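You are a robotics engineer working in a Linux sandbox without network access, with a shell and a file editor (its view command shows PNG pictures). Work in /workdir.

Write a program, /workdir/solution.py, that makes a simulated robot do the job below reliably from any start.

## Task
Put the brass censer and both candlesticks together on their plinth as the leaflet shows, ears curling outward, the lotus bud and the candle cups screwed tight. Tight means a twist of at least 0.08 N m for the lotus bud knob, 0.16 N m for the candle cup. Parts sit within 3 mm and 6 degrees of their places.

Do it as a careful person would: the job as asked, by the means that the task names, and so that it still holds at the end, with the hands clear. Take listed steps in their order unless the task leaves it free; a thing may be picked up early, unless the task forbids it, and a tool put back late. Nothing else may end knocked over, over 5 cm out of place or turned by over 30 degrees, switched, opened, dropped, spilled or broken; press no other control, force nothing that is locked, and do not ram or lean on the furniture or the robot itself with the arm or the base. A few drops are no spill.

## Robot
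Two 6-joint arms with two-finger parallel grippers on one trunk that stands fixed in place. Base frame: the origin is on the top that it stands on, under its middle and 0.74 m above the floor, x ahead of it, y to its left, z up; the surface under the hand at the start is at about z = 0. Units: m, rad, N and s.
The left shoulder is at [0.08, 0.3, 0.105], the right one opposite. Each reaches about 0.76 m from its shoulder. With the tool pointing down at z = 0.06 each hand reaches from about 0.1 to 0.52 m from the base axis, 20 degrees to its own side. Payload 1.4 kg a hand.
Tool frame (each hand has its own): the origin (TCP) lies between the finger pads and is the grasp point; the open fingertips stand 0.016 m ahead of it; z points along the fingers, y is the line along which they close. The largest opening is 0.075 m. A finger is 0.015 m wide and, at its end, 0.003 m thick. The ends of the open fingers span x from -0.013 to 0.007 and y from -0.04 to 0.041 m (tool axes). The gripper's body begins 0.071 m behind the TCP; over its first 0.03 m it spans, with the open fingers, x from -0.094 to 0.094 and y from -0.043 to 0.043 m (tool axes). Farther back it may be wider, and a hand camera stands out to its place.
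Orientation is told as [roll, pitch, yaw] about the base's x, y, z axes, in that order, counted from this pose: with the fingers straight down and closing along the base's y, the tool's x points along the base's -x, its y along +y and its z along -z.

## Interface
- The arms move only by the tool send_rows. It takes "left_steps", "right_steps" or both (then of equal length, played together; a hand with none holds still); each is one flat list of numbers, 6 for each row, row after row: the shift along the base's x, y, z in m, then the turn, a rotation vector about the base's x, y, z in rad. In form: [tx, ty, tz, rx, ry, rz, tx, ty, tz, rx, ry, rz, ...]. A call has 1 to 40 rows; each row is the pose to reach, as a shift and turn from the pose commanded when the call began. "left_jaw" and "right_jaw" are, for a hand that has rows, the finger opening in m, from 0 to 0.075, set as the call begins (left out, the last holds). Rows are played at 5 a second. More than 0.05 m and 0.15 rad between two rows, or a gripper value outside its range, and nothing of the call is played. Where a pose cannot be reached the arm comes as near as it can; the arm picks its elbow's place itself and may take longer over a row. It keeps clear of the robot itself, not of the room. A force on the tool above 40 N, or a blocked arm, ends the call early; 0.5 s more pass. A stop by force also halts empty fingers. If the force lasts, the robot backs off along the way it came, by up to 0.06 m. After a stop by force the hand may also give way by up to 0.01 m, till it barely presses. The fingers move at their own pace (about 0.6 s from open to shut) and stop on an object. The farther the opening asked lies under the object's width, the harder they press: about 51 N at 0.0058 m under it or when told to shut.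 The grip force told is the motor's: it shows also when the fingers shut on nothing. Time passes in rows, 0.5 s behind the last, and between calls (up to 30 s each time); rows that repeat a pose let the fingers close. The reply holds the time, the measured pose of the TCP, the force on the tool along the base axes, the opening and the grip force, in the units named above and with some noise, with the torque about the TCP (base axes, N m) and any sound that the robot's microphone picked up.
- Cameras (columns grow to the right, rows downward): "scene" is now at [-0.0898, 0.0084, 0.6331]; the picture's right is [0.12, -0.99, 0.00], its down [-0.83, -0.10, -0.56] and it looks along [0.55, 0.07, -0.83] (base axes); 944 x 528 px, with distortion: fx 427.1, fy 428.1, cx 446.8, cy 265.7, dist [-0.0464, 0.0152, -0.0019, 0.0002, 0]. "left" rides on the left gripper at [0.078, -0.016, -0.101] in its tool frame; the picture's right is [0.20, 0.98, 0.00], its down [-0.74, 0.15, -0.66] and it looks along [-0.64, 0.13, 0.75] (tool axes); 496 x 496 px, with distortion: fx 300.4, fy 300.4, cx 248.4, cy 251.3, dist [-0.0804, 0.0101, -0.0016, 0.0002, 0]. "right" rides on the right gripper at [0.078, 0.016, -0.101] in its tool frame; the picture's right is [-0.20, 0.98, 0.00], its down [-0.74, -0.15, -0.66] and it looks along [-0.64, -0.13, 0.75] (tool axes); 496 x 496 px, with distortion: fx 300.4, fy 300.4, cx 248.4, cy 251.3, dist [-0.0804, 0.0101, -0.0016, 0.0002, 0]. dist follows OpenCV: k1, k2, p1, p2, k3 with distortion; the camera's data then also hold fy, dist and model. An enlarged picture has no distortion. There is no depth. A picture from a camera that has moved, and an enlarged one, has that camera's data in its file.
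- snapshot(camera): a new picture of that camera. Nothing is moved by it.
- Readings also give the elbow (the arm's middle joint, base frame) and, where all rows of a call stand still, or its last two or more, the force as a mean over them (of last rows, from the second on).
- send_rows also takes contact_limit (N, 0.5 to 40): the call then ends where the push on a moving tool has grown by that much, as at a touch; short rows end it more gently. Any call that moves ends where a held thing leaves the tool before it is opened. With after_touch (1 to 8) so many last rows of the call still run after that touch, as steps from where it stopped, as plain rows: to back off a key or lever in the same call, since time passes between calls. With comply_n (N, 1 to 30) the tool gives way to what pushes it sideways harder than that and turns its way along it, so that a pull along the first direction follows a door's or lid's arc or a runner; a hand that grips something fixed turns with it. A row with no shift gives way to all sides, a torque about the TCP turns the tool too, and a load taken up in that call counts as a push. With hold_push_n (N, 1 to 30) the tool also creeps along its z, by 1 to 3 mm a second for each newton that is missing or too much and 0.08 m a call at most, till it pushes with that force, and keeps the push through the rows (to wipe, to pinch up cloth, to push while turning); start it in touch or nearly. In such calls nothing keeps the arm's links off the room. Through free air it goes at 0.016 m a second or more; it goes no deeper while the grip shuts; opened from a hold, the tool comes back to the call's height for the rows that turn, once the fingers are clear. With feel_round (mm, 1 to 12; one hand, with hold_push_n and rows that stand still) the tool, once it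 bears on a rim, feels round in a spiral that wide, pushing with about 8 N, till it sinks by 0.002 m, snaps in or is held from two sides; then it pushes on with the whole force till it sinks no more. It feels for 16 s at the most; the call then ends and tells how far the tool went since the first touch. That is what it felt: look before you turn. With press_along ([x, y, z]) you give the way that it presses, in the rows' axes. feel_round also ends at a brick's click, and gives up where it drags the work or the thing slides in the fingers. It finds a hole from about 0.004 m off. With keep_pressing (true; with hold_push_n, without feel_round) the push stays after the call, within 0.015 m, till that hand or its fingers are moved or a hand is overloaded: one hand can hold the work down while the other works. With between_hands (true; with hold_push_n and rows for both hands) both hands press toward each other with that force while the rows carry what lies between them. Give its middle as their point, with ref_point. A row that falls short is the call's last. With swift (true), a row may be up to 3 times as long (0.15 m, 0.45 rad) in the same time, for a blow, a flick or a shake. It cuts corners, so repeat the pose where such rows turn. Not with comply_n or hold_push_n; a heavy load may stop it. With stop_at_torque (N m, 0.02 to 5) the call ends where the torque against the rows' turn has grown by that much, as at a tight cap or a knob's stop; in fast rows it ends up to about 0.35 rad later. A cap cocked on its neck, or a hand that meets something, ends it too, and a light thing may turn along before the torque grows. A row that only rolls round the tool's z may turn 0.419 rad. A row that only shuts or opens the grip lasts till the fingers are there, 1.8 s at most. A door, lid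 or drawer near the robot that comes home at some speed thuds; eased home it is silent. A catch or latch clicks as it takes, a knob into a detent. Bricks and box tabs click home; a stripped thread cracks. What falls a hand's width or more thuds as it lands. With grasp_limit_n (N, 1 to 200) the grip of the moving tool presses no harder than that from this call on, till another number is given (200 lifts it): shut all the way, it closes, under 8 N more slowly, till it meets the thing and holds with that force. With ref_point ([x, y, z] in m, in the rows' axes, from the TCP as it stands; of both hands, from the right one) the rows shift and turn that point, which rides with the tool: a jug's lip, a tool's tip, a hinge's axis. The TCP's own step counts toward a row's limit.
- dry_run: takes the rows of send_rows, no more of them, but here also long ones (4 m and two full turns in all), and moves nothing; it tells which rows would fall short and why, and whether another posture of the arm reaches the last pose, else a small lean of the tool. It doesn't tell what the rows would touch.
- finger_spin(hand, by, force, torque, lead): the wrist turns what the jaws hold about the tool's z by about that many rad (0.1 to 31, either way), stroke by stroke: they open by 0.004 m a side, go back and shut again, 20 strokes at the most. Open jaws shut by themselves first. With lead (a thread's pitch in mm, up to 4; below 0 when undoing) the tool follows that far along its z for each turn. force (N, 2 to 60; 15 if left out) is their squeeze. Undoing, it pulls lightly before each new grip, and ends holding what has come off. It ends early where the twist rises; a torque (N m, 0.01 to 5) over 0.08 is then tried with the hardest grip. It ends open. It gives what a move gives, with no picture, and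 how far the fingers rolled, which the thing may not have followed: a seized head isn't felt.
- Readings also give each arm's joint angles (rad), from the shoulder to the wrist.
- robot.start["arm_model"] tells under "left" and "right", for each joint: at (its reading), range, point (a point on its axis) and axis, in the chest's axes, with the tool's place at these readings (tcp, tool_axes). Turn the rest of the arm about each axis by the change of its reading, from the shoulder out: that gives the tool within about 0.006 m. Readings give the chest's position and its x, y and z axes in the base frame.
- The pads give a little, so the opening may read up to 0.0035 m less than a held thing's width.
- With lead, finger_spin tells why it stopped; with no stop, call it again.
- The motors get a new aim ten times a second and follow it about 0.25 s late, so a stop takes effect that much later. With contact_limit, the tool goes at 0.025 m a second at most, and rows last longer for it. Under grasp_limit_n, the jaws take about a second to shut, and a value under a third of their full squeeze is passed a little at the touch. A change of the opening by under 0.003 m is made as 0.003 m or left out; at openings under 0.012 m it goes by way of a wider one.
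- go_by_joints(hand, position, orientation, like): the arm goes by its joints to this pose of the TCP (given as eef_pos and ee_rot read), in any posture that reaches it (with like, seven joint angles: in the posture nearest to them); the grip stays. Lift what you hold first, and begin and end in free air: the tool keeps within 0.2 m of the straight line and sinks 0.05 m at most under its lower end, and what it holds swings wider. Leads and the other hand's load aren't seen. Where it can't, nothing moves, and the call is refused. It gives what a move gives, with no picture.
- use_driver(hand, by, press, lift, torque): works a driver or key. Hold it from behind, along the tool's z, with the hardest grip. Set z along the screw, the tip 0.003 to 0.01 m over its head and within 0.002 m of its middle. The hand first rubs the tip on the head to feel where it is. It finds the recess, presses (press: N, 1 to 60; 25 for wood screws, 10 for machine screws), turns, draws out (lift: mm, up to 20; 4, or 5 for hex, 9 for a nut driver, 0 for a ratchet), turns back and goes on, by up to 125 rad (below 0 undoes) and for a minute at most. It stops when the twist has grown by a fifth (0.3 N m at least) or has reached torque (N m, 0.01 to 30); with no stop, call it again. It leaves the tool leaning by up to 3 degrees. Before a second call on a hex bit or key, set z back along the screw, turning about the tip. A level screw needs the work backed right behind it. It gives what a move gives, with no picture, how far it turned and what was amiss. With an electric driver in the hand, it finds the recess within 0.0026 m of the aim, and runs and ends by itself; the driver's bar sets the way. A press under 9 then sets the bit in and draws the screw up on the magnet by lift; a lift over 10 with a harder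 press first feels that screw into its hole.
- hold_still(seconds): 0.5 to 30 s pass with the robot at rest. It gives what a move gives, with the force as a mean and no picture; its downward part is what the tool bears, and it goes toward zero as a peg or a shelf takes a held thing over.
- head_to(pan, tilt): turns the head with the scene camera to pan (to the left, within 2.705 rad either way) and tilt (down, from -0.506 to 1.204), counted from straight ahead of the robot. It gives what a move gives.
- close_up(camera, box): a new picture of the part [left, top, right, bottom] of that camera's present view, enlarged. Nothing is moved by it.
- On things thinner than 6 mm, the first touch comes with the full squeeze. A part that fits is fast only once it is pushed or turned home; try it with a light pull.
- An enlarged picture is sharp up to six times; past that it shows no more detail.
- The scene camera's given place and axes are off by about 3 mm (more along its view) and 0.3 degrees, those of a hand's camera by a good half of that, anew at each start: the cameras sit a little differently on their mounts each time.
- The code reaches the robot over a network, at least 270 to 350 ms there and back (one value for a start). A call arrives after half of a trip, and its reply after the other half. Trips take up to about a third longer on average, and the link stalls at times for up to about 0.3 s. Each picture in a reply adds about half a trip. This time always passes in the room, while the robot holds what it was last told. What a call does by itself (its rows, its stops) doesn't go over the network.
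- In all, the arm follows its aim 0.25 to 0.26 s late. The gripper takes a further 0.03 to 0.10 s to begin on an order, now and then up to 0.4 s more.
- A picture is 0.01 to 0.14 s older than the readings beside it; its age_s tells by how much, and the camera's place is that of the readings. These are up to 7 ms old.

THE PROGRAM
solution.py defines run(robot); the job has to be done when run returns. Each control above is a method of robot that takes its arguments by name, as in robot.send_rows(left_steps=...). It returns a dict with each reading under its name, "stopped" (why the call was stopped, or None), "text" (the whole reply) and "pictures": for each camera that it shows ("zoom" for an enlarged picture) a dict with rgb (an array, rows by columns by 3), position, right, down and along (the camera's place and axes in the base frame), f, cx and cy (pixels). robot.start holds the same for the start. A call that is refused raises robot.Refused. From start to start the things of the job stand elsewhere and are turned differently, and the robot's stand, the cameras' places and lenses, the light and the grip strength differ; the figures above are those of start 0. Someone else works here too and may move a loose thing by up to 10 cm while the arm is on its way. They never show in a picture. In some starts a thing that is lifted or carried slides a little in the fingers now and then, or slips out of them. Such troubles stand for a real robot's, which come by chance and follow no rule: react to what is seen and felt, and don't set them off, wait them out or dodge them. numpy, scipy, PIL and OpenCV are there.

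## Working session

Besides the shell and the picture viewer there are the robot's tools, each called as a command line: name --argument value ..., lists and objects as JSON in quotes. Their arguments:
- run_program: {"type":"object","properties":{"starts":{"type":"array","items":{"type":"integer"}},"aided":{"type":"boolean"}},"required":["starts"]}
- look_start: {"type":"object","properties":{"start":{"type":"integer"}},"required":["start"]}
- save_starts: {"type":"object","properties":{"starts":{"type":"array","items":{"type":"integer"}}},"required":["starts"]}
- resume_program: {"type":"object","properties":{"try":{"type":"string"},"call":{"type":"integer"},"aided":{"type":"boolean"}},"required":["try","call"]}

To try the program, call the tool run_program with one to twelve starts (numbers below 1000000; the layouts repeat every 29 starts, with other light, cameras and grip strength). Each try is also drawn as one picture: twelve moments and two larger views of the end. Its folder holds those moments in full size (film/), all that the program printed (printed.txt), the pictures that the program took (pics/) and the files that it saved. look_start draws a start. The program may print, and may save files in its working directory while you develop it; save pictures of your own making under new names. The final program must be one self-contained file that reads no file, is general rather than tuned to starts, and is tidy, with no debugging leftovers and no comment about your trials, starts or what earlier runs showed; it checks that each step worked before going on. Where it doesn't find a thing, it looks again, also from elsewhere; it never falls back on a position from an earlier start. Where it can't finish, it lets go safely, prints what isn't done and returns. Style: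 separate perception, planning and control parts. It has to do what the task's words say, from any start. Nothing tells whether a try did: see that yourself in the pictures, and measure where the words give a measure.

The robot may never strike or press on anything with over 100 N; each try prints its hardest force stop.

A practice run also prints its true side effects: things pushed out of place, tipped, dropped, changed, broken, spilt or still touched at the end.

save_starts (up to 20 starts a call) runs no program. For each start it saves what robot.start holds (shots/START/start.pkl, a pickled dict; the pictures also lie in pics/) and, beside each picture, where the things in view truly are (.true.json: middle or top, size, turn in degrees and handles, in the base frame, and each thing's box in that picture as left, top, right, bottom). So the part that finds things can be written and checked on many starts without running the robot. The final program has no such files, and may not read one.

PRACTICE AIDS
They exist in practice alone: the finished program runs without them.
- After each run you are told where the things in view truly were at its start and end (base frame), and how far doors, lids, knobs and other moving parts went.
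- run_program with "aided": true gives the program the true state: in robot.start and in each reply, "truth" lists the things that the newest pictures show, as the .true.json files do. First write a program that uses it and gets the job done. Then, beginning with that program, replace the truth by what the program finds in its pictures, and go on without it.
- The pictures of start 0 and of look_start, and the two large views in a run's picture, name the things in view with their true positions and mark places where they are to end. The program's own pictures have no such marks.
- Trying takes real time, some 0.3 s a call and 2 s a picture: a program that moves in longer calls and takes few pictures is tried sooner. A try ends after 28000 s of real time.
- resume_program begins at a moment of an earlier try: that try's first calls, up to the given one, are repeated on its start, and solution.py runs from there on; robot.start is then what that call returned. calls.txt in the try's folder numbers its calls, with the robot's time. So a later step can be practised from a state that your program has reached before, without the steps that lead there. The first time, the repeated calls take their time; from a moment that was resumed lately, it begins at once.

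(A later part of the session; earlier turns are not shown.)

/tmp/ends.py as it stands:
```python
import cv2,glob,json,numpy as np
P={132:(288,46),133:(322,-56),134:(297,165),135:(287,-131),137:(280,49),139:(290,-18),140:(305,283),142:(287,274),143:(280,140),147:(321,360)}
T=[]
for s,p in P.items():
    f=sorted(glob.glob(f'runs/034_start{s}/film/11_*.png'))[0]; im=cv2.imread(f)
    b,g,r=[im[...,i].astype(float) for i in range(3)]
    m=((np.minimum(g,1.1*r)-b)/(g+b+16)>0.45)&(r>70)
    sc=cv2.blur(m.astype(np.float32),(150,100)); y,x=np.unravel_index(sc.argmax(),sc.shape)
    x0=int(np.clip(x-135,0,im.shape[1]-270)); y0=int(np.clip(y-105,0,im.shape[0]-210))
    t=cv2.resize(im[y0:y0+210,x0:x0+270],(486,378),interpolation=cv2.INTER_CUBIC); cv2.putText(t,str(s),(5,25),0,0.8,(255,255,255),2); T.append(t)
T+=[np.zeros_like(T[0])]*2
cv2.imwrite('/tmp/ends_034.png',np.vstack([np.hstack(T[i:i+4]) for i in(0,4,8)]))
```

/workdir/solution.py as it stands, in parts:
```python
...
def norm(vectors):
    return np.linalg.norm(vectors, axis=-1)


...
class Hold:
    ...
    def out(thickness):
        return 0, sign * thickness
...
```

```bash
cd /workdir && cat > /tmp/meas36.py <<'E'
import numpy as np
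# plinth ; stand ; bowl ; ear ; ear ; lid ; bud ; candlestick parts (foot, foot, stem, stem, pan, pan, neck, neck, cup)
R={150:((275,-112,-86),(274,-113,93),(273,-113,-86),(269,-47,94),(278,-180,-86),(274,-113),(274,-113),(267,20),(285,-244),(285,-243),(267,20),(267,20),(285,-244),(285,-244),(267,20),(267,20)),
151:((292,78,-89),(292,79,91),(292,80,91),(293,13,-89),(291,146,91),(293,79),(293,79),(288,210),(295,-53),(288,210),(295,-53),(289,210),(295,-53),(289,210),(295,-53),(288,210)),
153:((220,-93,-91),(219,-94,-91),(220,-94,89),(221,-27,89),(219,-160,-91),(221,-93),(221,-93),(223,37),(217,-226),(223,37),(218,-226),(223,38),(217,-226),(224,38),(217,-226),(223,37)),
156:((251,-205,-95),(250,-205,-95),(250,-205,-95),(254,-139,85),(245,-271,-95),(250,-204),(250,-204),(262,-74),(239,-337),(261,-74),(239,-337),(262,-74),(239,-337),(262,-74),(239,-337),(262,-74)),
159:((148,144,7),(147,144,7),(148,144,-174),(214,152,6),(82,137,-174),(149,144),(149,144),(278,160),(16,129),(16,129),(278,160),(278,160),(17,129),(17,129),(278,160),(278,160)),
161:((288,46,79),(288,46,78),(288,46,79),(275,-19,-101),(301,111,79),(288,45),(288,45),(312,176),(264,-84),(312,176),(264,-84),(312,176),(264,-83),(264,-83),(312,176),(312,176)),
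164:((286,-131,-90),(286,-131,-91),(285,-130,90),(285,-64,90),(285,-197,-90),(285,-131),(285,-131),(286,0),(285,-263),(284,-262),(286,1),(286,1),(284,-262),(286,1),(285,-262),(286,0)),
167:((291,71,-88),(290,72,92),(290,72,-88),(288,139,92),(292,6,-88),(290,72),(290,72),(286,203),(295,-61),(286,203),(295,-61),(287,203),(295,-61),(287,203),(295,-61),(286,203)),
170:((251,-208,-93),(251,-208,-93),(251,-207,-92),(253,-141,88),(248,-274,-92),(250,-207),(250,-207),(257,-76),(246,-340),(257,-75),(246,-340),(257,-75),(246,-340),(257,-75),(246,-341),(257,-76)),
173:((290,70,-90),(291,71,89),(291,71,-90),(291,137,90),(291,5,-90),(291,70),(291,70),(291,203),(291,-62),(291,203),(291,-62),(291,203),(291,-63),(291,-63),(291,203),(291,203))}
N='stand bowl ear ear lid bud foot foot stem stem pan pan neck neck cup'.split(); rad=[0,0,66.3,66.3,0,0]+[131.7]*9
for s,r in R.items():
    p=np.array(r[0][:2]); a=np.radians(r[0][2]); u=np.array([np.cos(a),np.sin(a)]); out=[]
    for n,q,d in zip(N,r[1:],rad):
        out.append((min(np.linalg.norm(np.array(q[:2])-p-g*d*u) for g in(-1,1)),n))
    ang=max(abs((q[2]-r[0][2]+90)%180-90) for q in r[1:5])
    outward=all((np.array(q[:2])-p)@[np.cos(np.radians(q[2])),np.sin(np.radians(q[2]))]>60 for q in r[3:5])
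    print(s,'worst mm',round(max(out)[0],1),max(out)[1],'worst deg',ang,'ears outward',outward)
E
python3 /tmp/meas36.py
sed -e 's/^P=.*/P=dict.fromkeys([150,151,153,156,159,161,164,167,170,173])/' -e 's/034/036/g' /tmp/ends.py > /tmp/ends36.py && python3 /tmp/ends36.py
for s in 150 151 153 156 159 161 164 167 170 173; do echo -n "$s: "; grep go_by_joints runs/036_start$s/calls.txt | awk '{printf "%s ", $1}'; echo; done
ls runs/036_start159 runs/036_start159/film; head -5 runs/036_start159/calls.txt; grep -n "does not get at" -B30 -A12 solution.py | sed -n 1,120p; sed -n 3385,3521p solution.py
```

```text
150 worst mm 2.5 ear worst deg 1 ears outward True
151 worst mm 2.0 bowl worst deg 0 ears outward True
153 worst mm 1.8 neck worst deg 0 ears outward True
156 worst mm 2.8 ear worst deg 0 ears outward True
159 worst mm 1.7 stem worst deg 1 ears outward True
161 worst mm 1.3 stem worst deg 1 ears outward True
164 worst mm 2.1 stem worst deg 1 ears outward True
167 worst mm 1.9 ear worst deg 0 ears outward True
170 worst mm 2.4 neck worst deg 1 ears outward True
173 worst mm 1.6 stem worst deg 1 ears outward True
150: 2 5 491 495 677 1056 1060 1064 1216 1220 
151: 2 5 326 498 502 506 1064 1068 1201 1205 
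153: 2 5 268 484 488 968 972 976 1131 1135 
156: 2 5 466 470 474 997 1005 1009 1152 1160 1164 
159: 2 5 369 715 981 985 989 1537 1541 1680 1684 1688 
161: 2 5 458 462 809 1247 1251 1307 1441 1445 
164: 2 5 446 450 454 707 953 957 982 1116 1120 1124 
167: 2 5 459 463 957 961 1099 1103 
170: 2 5 6 497 501 1027 1031 1186 1190 
173: 2 5 449 453 1079 1083 1230 1234 
runs/036_start159:
calls.txt
film
film.png
pics
printed.txt
solution.py

runs/036_start159/film:
00_0s.png
01_1072s.png
02_1300s.png
03_1429s.png
04_1556s.png
05_1904s.png
06_2256s.png
07_2464s.png
08_2608s.png
09_2839s.png
10_3122s.png
11_3242s.png
1 2.1 s send_rows
2 3.2 s go_by_joints
3 6.9 s send_rows
4 9.2 s send_rows
5 10.2 s go_by_joints
3096-    def open_and_leave(self, side):
3097-        """Takes all force off a part, opens the fingers, and backs off along them."""
3098-        here, hold = self.driver.pose(side), self.engaged.pop(side)
3099-        self.driver.trim[side] = np.zeros(6)
3100-        self.driver.glide(side, here, learn=False, payload=0.0)
3101-        self.driver.set_jaw(side, hold.parting)
3102-        self.glide(side, self.mover.backed_off(side, here), learn=False)
3103-
3104-    def get_clear(self):
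3105-        """Takes the hands away from the parts that they are at; a gripped part is lifted free."""
3106-        for side in list(self.engaged):
3107-            if self.mover.grip(side):
3108-                here = self.driver.pose(side)
3109-                del self.engaged[side]
3110-                self.glide(side, shift(z=max(self.free_height - here[2, 3], 0)) @ here, 0.006,
3111-                           payload=self.scene.grip.part.shape.mass)
3112-            else:
3113-                self.open_and_leave(side)
3114-
3115-    def take(self, move):
3116-        """Picks a loose part up."""
3117-        part, grasp, side = move.part, move.grasp, move.grasp.side
3118-        self.mover.park(OTHER[side])
3119-        with self.planner.trying(side, part.pose @ grasp.pose):
3120-            self.approach(side, self.mover.backed_off(side, part.pose @ grasp.pose), grasp.hold.opening)
3121-            self.lookout.locate(part)
3122-            spot, tool = self.planner.source(part), part.pose @ grasp.pose
3123-            if not np.isfinite(spot.costs(self.driver.arms[side], grasp.hold, tool[None], strict=0.2)[0]):
3124-                raise Trouble(f"the {part.shape.name} needs another grasp")
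3125-            if not self.driver.can_reach(side, [tool, shift(z=spot.rise) @ tool]):
3126:                raise Trouble(f"the {side} hand does not get at the {part.shape.name} this way")
3127-            grip = self.shut_on(part, grasp)
3128-            self.scene.forget(part)
3129-            self.scene.fixtures += post_under(part)
3130-            part.times_taken += 1
3131-            self.scene.grip, self.free_height = grip, tool[2, 3] + spot.rise
3132-            self.glide(side, shift(z=spot.rise) @ tool, 0.008, payload=part.shape.mass)
3133-            self.lookout.measure_grip()
3134-            self.mend_slide(grip, spot)
3135-            if spot.snug:
3136-                self.shed_block(grip, spot, tool)
3137-            del self.engaged[side]
3138-
            self.run_down(seat)
        felt, press = 0, self.FIRM_PRESSES[seat.tightenings % len(self.FIRM_PRESSES)]
        seat.tightenings += 1
        with self.around(seat, press, 5) as stroke:
            for _ in range(12):
                self.come_round(seat, stroke, stroke.begin)
                held = self.turn(seat, stroke.grasp, stroke.begin, stroke.end, press, 1.3 * seat.twist)
                felt = felt + 1 if held else max(felt - 0.5, 0)
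                if felt >= 2:
                    self.come_round(seat, stroke, stroke.begin)
                    self.turn(seat, stroke.grasp, stroke.begin, stroke.end, press, 2.2 * seat.twist)
                    if seat.shape is KNOB:
                        self.centre(seat, stroke)
                    break
        self.lookout.inspect(seat)
        seat.tight = felt >= 2 and seat.error(seat.part)[1] < 1.2 * MM
        if not seat.tight:
            raise Trouble(f"the {seat.shape.name} is not felt to be tight")


# =============================================================================
# The job
# =============================================================================

class Job:
    """Works through the leaflet's steps, always from what the scene is seen to be."""

    TRIES_FOR_A_STEP = 24
    TRIES_WITH_A_GRIP = 7

    def __init__(self, robot):
        rng = np.random.default_rng(0)
        self.driver, self.scene = Driver(robot), Scene()
        self.mover = Mover(self.driver, self.scene, rng)
        self.lookout = Lookout(self.driver, self.scene, self.mover, rng)
        self.planner = Planner(self.driver.arms, self.scene, rng)
        self.hands = Hands(self.driver, self.scene, self.mover, self.lookout, self.planner)
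        self.move, self.sought = None, []

    def assemble(self):
        tries, troubles = collections.Counter(), 0
        while seats := self.scene.pending() or self.final_check():
            tries[seats[0].shape] += 1
            try:
                if troubles:
                    self.recover(troubles)
                self.advance(seats)
                troubles = 0
            except (Trouble, np.linalg.LinAlgError) as trouble:
                print(f"Setback: {trouble}.")
                troubles += 1
                if tries[seats[0].shape] > self.TRIES_FOR_A_STEP:
                    raise Trouble(str(trouble)) from trouble
            if tries[seats[0].shape] > 2 * self.TRIES_FOR_A_STEP:
                raise Trouble(f"the {seats[0].shape.name} cannot be brought to its seat")

    def advance(self, seats):
        """Does the next piece of work toward finishing the seats of one step."""
        if self.scene.grip:
            return self.deliver(self.scene.grip, self.move)
        missing = self.scene.missing()
        if missing and (missing != self.sought or seats[0].shape in missing):
            self.lookout.search()
            self.sought = self.scene.missing()
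            if self.scene.pending() != seats:
                return None
        for seat in seats:
            if seat.part:
                return self.hands.tighten(seat)
        self.move = self.planner.next_move(seats)
        return self.hands.take(self.move)

    def deliver(self, grip, move):
        """Brings the gripped part to its seat, by way of the other hand if need be; else sets it down."""
        move.tries += 1
        arm, seat = self.driver.arms[grip.side], move.seat
        if seat and (seat.base is None or seat.base.part) and move.tries <= self.TRIES_WITH_A_GRIP:
            if spin := self.planner.target(seat).spin_for(arm, grip):
                return self.hands.put(seat, *spin)
            if handover := self.planner.handover(grip, seat):
                return self.hands.hand_over(handover)
        return self.set_down(grip)

    def set_down(self, grip):
        seat = self.planner.place_to_rest(grip)
        self.hands.put(seat, *self.planner.target(seat).spin_for(self.driver.arms[grip.side], grip))

    def recover(self, troubles):
        """Gets the hands clear after trouble; if it lasts, looks at everything anew."""
        self.hands.get_clear()
        if troubles > 1:
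            if not self.scene.grip:
                for side in SIDES:
                    self.mover.rise(side)
                    self.mover.park(side)
            self.lookout.check_plinth()
            for direction in self.lookout.HEAD_SEARCH:
                self.lookout.scan(self.driver.turn_head(*direction))

    def final_check(self):
        """Parks the arms and looks the set over. Returns the seats that need more work."""
        with contextlib.suppress(Trouble):
            self.hands.get_clear()
            for side in SIDES:
                self.mover.park(side)
            self.lookout.scan(self.lookout.face(self.scene.plinth.part.middle, 150) or self.driver.snapshot("scene"))
        return self.scene.pending()

    def let_go(self):
        """Leaves whatever is held on the table, and parks the arms."""
        with contextlib.suppress(Trouble):
            self.hands.get_clear()
        for _ in range(3):
            with contextlib.suppress(Trouble):
                if self.scene.grip:
                    self.set_down(self.scene.grip)
        for side in SIDES:
            with contextlib.suppress(Trouble):
                self.hands.get_clear()
                self.mover.park(side)

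    def undone(self):
        return [f"{seat.shape.name} not {'tight' if seat.part else 'in place'}"
                for seat in self.scene.seats if not seat.done]


def run(robot):
    job = Job(robot)
    try:
        job.lookout.survey()
        job.assemble()
        print("The censer and both candlesticks are assembled on the plinth.")
    except Trouble as trouble:
        job.let_go()
        print(f"Stopped: {trouble}. Not done: {', '.join(job.undone())}.")
```

View /tmp/ends_036.png

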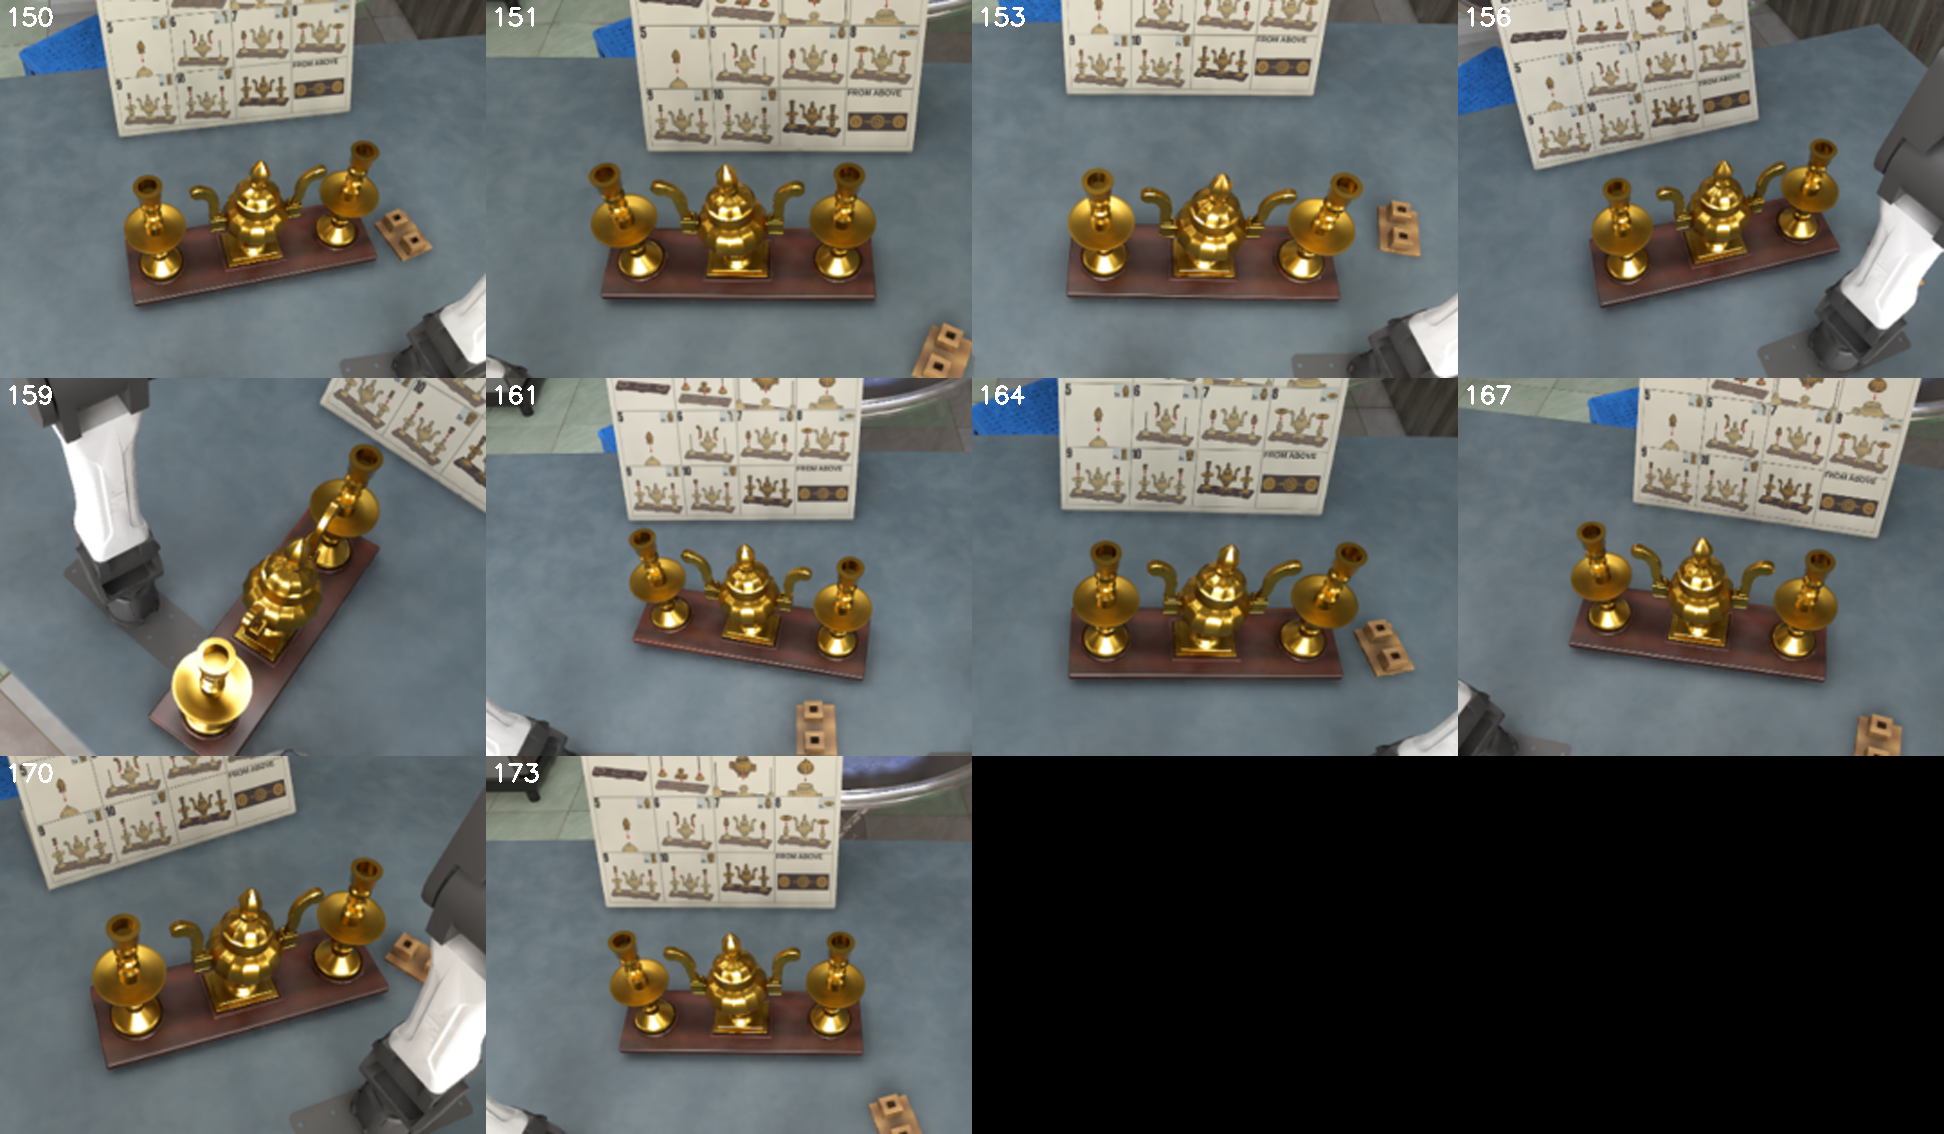

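```bash
cd /workdir && cat > /tmp/calls.py <<'E'
import sys
L=open(sys.argv[1]).read().splitlines()
a,b=int(sys.argv[2]),int(sys.argv[3])
out=[];prev=None;n=0
for l in L[a:b]:
    w=l.split(); k=' '.join(w[3:])
    if k==prev: n+=1; continue
    if prev: out.append(f"{first}:{prev}x{n}")
    prev,n,first=k,1,w[0]+'@'+w[1]
out.append(f"{first}:{prev}x{n}")
print(' | '.join(out))
E
python3 /tmp/calls.py runs/036_start159/calls.txt 230 460; ls src; grep -n "def can_reach" -A22 solution.py; grep -n "class Planner" solution.py; grep -n "def trying" -B3 -A22 solution.py
```

```text
231@382.9:send_rowsx2 | 233@389.8:close_upx3 | 236@393.5:send_rowsx3 | 239@396.6:close_upx3 | 242@399.9:send_rowsx1 | 243@400.2:close_upx3 | 246@402.9:send_rowsx3 | 249@407.0:close_upx3 | 252@415.1:send_rowsx2 | 254@420.1:head_tox1 | 255@420.4:snapshotx2 | 257@423.4:send_rowsx1 | 258@423.8:close_upx2 | 260@424.9:dry_runx1 | 261@425.7:snapshotx2 | 263@427.9:send_rowsx1 | 264@428.2:close_upx2 | 266@429.3:dry_runx1 | 267@431.6:send_rowsx2 | 269@439.5:snapshotx1 | 270@440.3:close_upx3 | 273@443.5:head_tox1 | 274@443.8:snapshotx1 | 275@446.0:head_tox1 | 276@446.4:snapshotx1 | 277@449.1:head_tox1 | 278@449.5:snapshotx1 | 279@466.7:send_rowsx1 | 280@467.1:snapshotx2 | 282@470.3:send_rowsx1 | 283@470.6:close_upx2 | 285@471.8:dry_runx1 | 286@474.2:send_rowsx2 | 288@484.0:head_tox1 | 289@484.4:snapshotx1 | 290@485.2:close_upx3 | 293@488.3:head_tox1 | 294@488.7:snapshotx1 | 295@490.8:head_tox1 | 296@491.2:snapshotx1 | 297@493.9:head_tox1 | 298@494.3:snapshotx1 | 299@511.7:send_rowsx1 | 300@512.0:snapshotx2 | 302@514.9:send_rowsx1 | 303@515.2:close_upx2 | 305@516.4:dry_runx1 | 306@518.7:send_rowsx2 | 308@528.3:head_tox1 | 309@528.6:snapshotx1 | 310@529.5:close_upx3 | 313@532.6:head_tox1 | 314@533.0:snapshotx1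 | 315@535.1:head_tox1 | 316@535.5:snapshotx1 | 317@538.2:head_tox1 | 318@538.5:snapshotx1 | 319@555.5:send_rowsx1 | 320@555.9:snapshotx2 | 322@558.7:send_rowsx1 | 323@559.0:close_upx2 | 325@560.2:dry_runx1 | 326@562.5:send_rowsx2 | 328@572.3:head_tox1 | 329@572.7:snapshotx1 | 330@573.5:close_upx3 | 333@576.6:head_tox1 | 334@577.0:snapshotx1 | 335@579.1:head_tox1 | 336@579.5:snapshotx1 | 337@582.2:head_tox1 | 338@582.6:snapshotx1 | 339@599.7:send_rowsx1 | 340@600.1:snapshotx2 | 342@601.2:close_upx1 | 343@604.0:send_rowsx1 | 344@604.4:close_upx2 | 346@605.5:dry_runx1 | 347@608.0:send_rowsx2 | 349@617.7:head_tox1 | 350@618.0:snapshotx1 | 351@618.9:close_upx3 | 354@622.0:head_tox1 | 355@622.3:snapshotx1 | 356@624.5:head_tox1 | 357@624.8:snapshotx1 | 358@627.6:head_tox1 | 359@627.9:snapshotx1 | 360@644.9:send_rowsx1 | 361@645.2:snapshotx2 | 363@648.5:send_rowsx1 | 364@648.8:close_upx2 | 366@649.9:dry_runx1 | 367@651.6:send_rowsx2 | 369@653.9:go_by_jointsx1 | 370@655.2:send_rowsx5 | 375@670.8:head_tox1 | 376@671.1:snapshotx1 | 377@672.0:close_upx3 | 380@675.1:head_tox1 | 381@675.5:snapshotx1 | 382@677.6:head_tox1 | 383@678.0:snapshotx1 | 384@680.7:head_tox1 | 385@681.0:snapshotx1 | 386@699.1:send_rowsx1 | 387@699.5:snapshotx2 | 389@702.3:send_rowsx1 | 390@702.6:close_upx2 | 392@703.7:dry_runx1 | 393@706.0:send_rowsx2 | 395@715.7:head_tox1 | 396@716.0:snapshotx1 | 397@716.9:close_upx3 | 400@720.0:head_tox1 | 401@720.3:snapshotx1 | 402@722.5:head_tox1 | 403@722.8:snapshotx1 | 404@725.6:head_tox1 | 405@725.9:snapshotx1 | 406@742.8:send_rowsx1 | 407@743.1:snapshotx2 | 409@746.4:send_rowsx1 | 410@746.7:close_upx2 | 412@747.8:dry_runx1 | 413@750.2:send_rowsx2 | 415@760.2:head_tox1 | 416@760.5:snapshotx1 | 417@761.4:close_upx3 | 420@764.5:head_tox1 | 421@764.9:snapshotx1 | 422@767.0:head_tox1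 | 423@767.4:snapshotx1 | 424@770.1:head_tox1 | 425@770.5:snapshotx1 | 426@787.3:send_rowsx1 | 427@787.6:snapshotx2 | 429@790.8:send_rowsx1 | 430@791.2:close_upx2 | 432@792.3:dry_runx1 | 433@794.6:send_rowsx2 | 435@804.4:head_tox1 | 436@804.8:snapshotx1 | 437@805.7:close_upx3 | 440@808.8:head_tox1 | 441@809.1:snapshotx1 | 442@811.3:head_tox1 | 443@811.6:snapshotx1 | 444@814.4:head_tox1 | 445@814.7:snapshotx1 | 446@831.8:send_rowsx1 | 447@832.2:snapshotx2 | 449@835.4:send_rowsx1 | 450@835.7:close_upx2 | 452@836.9:dry_runx1 | 453@839.2:send_rowsx2 | 455@848.8:head_tox1 | 456@849.1:snapshotx1 | 457@850.0:close_upx3 | 460@853.1:head_tox1
00_head.py
10_arm.py
20_shapes.py
21_parts.py
22_hand.py
23_scene.py
30_view.py
35_fit.py
40_find.py
50_plan.py
55_grasp.py
56_planner.py
60_drive.py
70_look.py
75_hands.py
80_job.py
2523:    def can_reach(self, side, poses):
2524-        """Whether the robot itself finds that it can take the tool through true poses."""
2525-        arm = self.arms[side]
2526-        q = arm.solve(np.array(poses))
2527-        if (arm.margin(q) < 0).any():
2528-            return False
2529-        rows = [difference(pose, arm.forward(self.command[side])) for pose in arm.forward(q + self.bearing(side, q))]
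2530-        return "fall short" not in self.call("dry_run", **{side + "_steps": np.ravel(rows).tolist()})["text"]
2531-
2532-    def set_jaw(self, side, width):
2533-        return self.play(side, np.tile(self.command[side], (4, 1)), width)
2534-
2535-    def turn_head(self, pan, tilt):
2536-        self.call("head_to", pan=float(pan), tilt=float(tilt))
2537-        return self.snapshot("scene")
2538-
2539-    def snapshot(self, camera):
2540-        self.lenses[camera] = self.call("snapshot", camera=camera)["pictures"][camera]
2541-        return self.view_of(self.lenses[camera], camera)
2542-
2543-    def view_of(self, picture, camera):
2544-        view = self.rig.view(picture, camera, self.q.get(camera), self.lag.get(camera), self.payload.get(camera))
2545-        if camera != "scene":
2166:class Planner:
2173-        self.shunned, self.missed = [], collections.Counter()
2174-
2175-    @contextlib.contextmanager
2176:    def trying(self, side, tool):
2177-        """Shuns a hand's tool pose from now on if there is trouble with it."""
2178-        self.shunned.append((side, tool))
2179-        yield
2180-        self.shunned.pop()
2181-
2182-    @contextlib.contextmanager
2183:    def trying_in_air(self, hold):
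2184-        """Makes a hold dearer for handovers from now on if there is trouble with it."""
2185-        self.missed[hold] += 1
2186-        yield
2187-        self.missed[hold] -= 1
2188-
2189-    def in_air(self, grasps):
2190-        """The grasps that reach far enough around a part to take it from the other hand."""
2191-        return [Grasp(grasp.side, grasp.hold, grasp.pose, grasp.cost + 2 * self.missed[grasp.hold])
2192-                for grasp in grasps if grasp.hold.depth > 3 * MM]
2193-
2194-    def spot(self, shape, pose, rise, without=(), **details):
2195-        others = {OTHER[side]: robot_bodies(side, arm.frames(parked(arm)), WIDE_OPEN)
2196-                  for side, arm in self.arms.items()}
2197-        return Spot(shape, pose, rise, self.scene.things(without), others, shunned=self.shunned, **details)
2198-
2199-    def source(self, part, strict=1.0):
2200-        spot = self.spot(part.shape, part.pose, 35 * MM, [part], part=part, strict=strict)
2201-        spot.rise = max([spot.rise] + [body.box[:, 2].max() - part.pose[2, 3] + HOVER for body in spot.brushed])
2202-        return spot
2203-
2204-    def target(self, seat, without=(), strict=1.0):
2205-        return self.spot(seat.shape, seat.pose, seat.entry + HOVER, without, seat=seat, strict=strict)
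```

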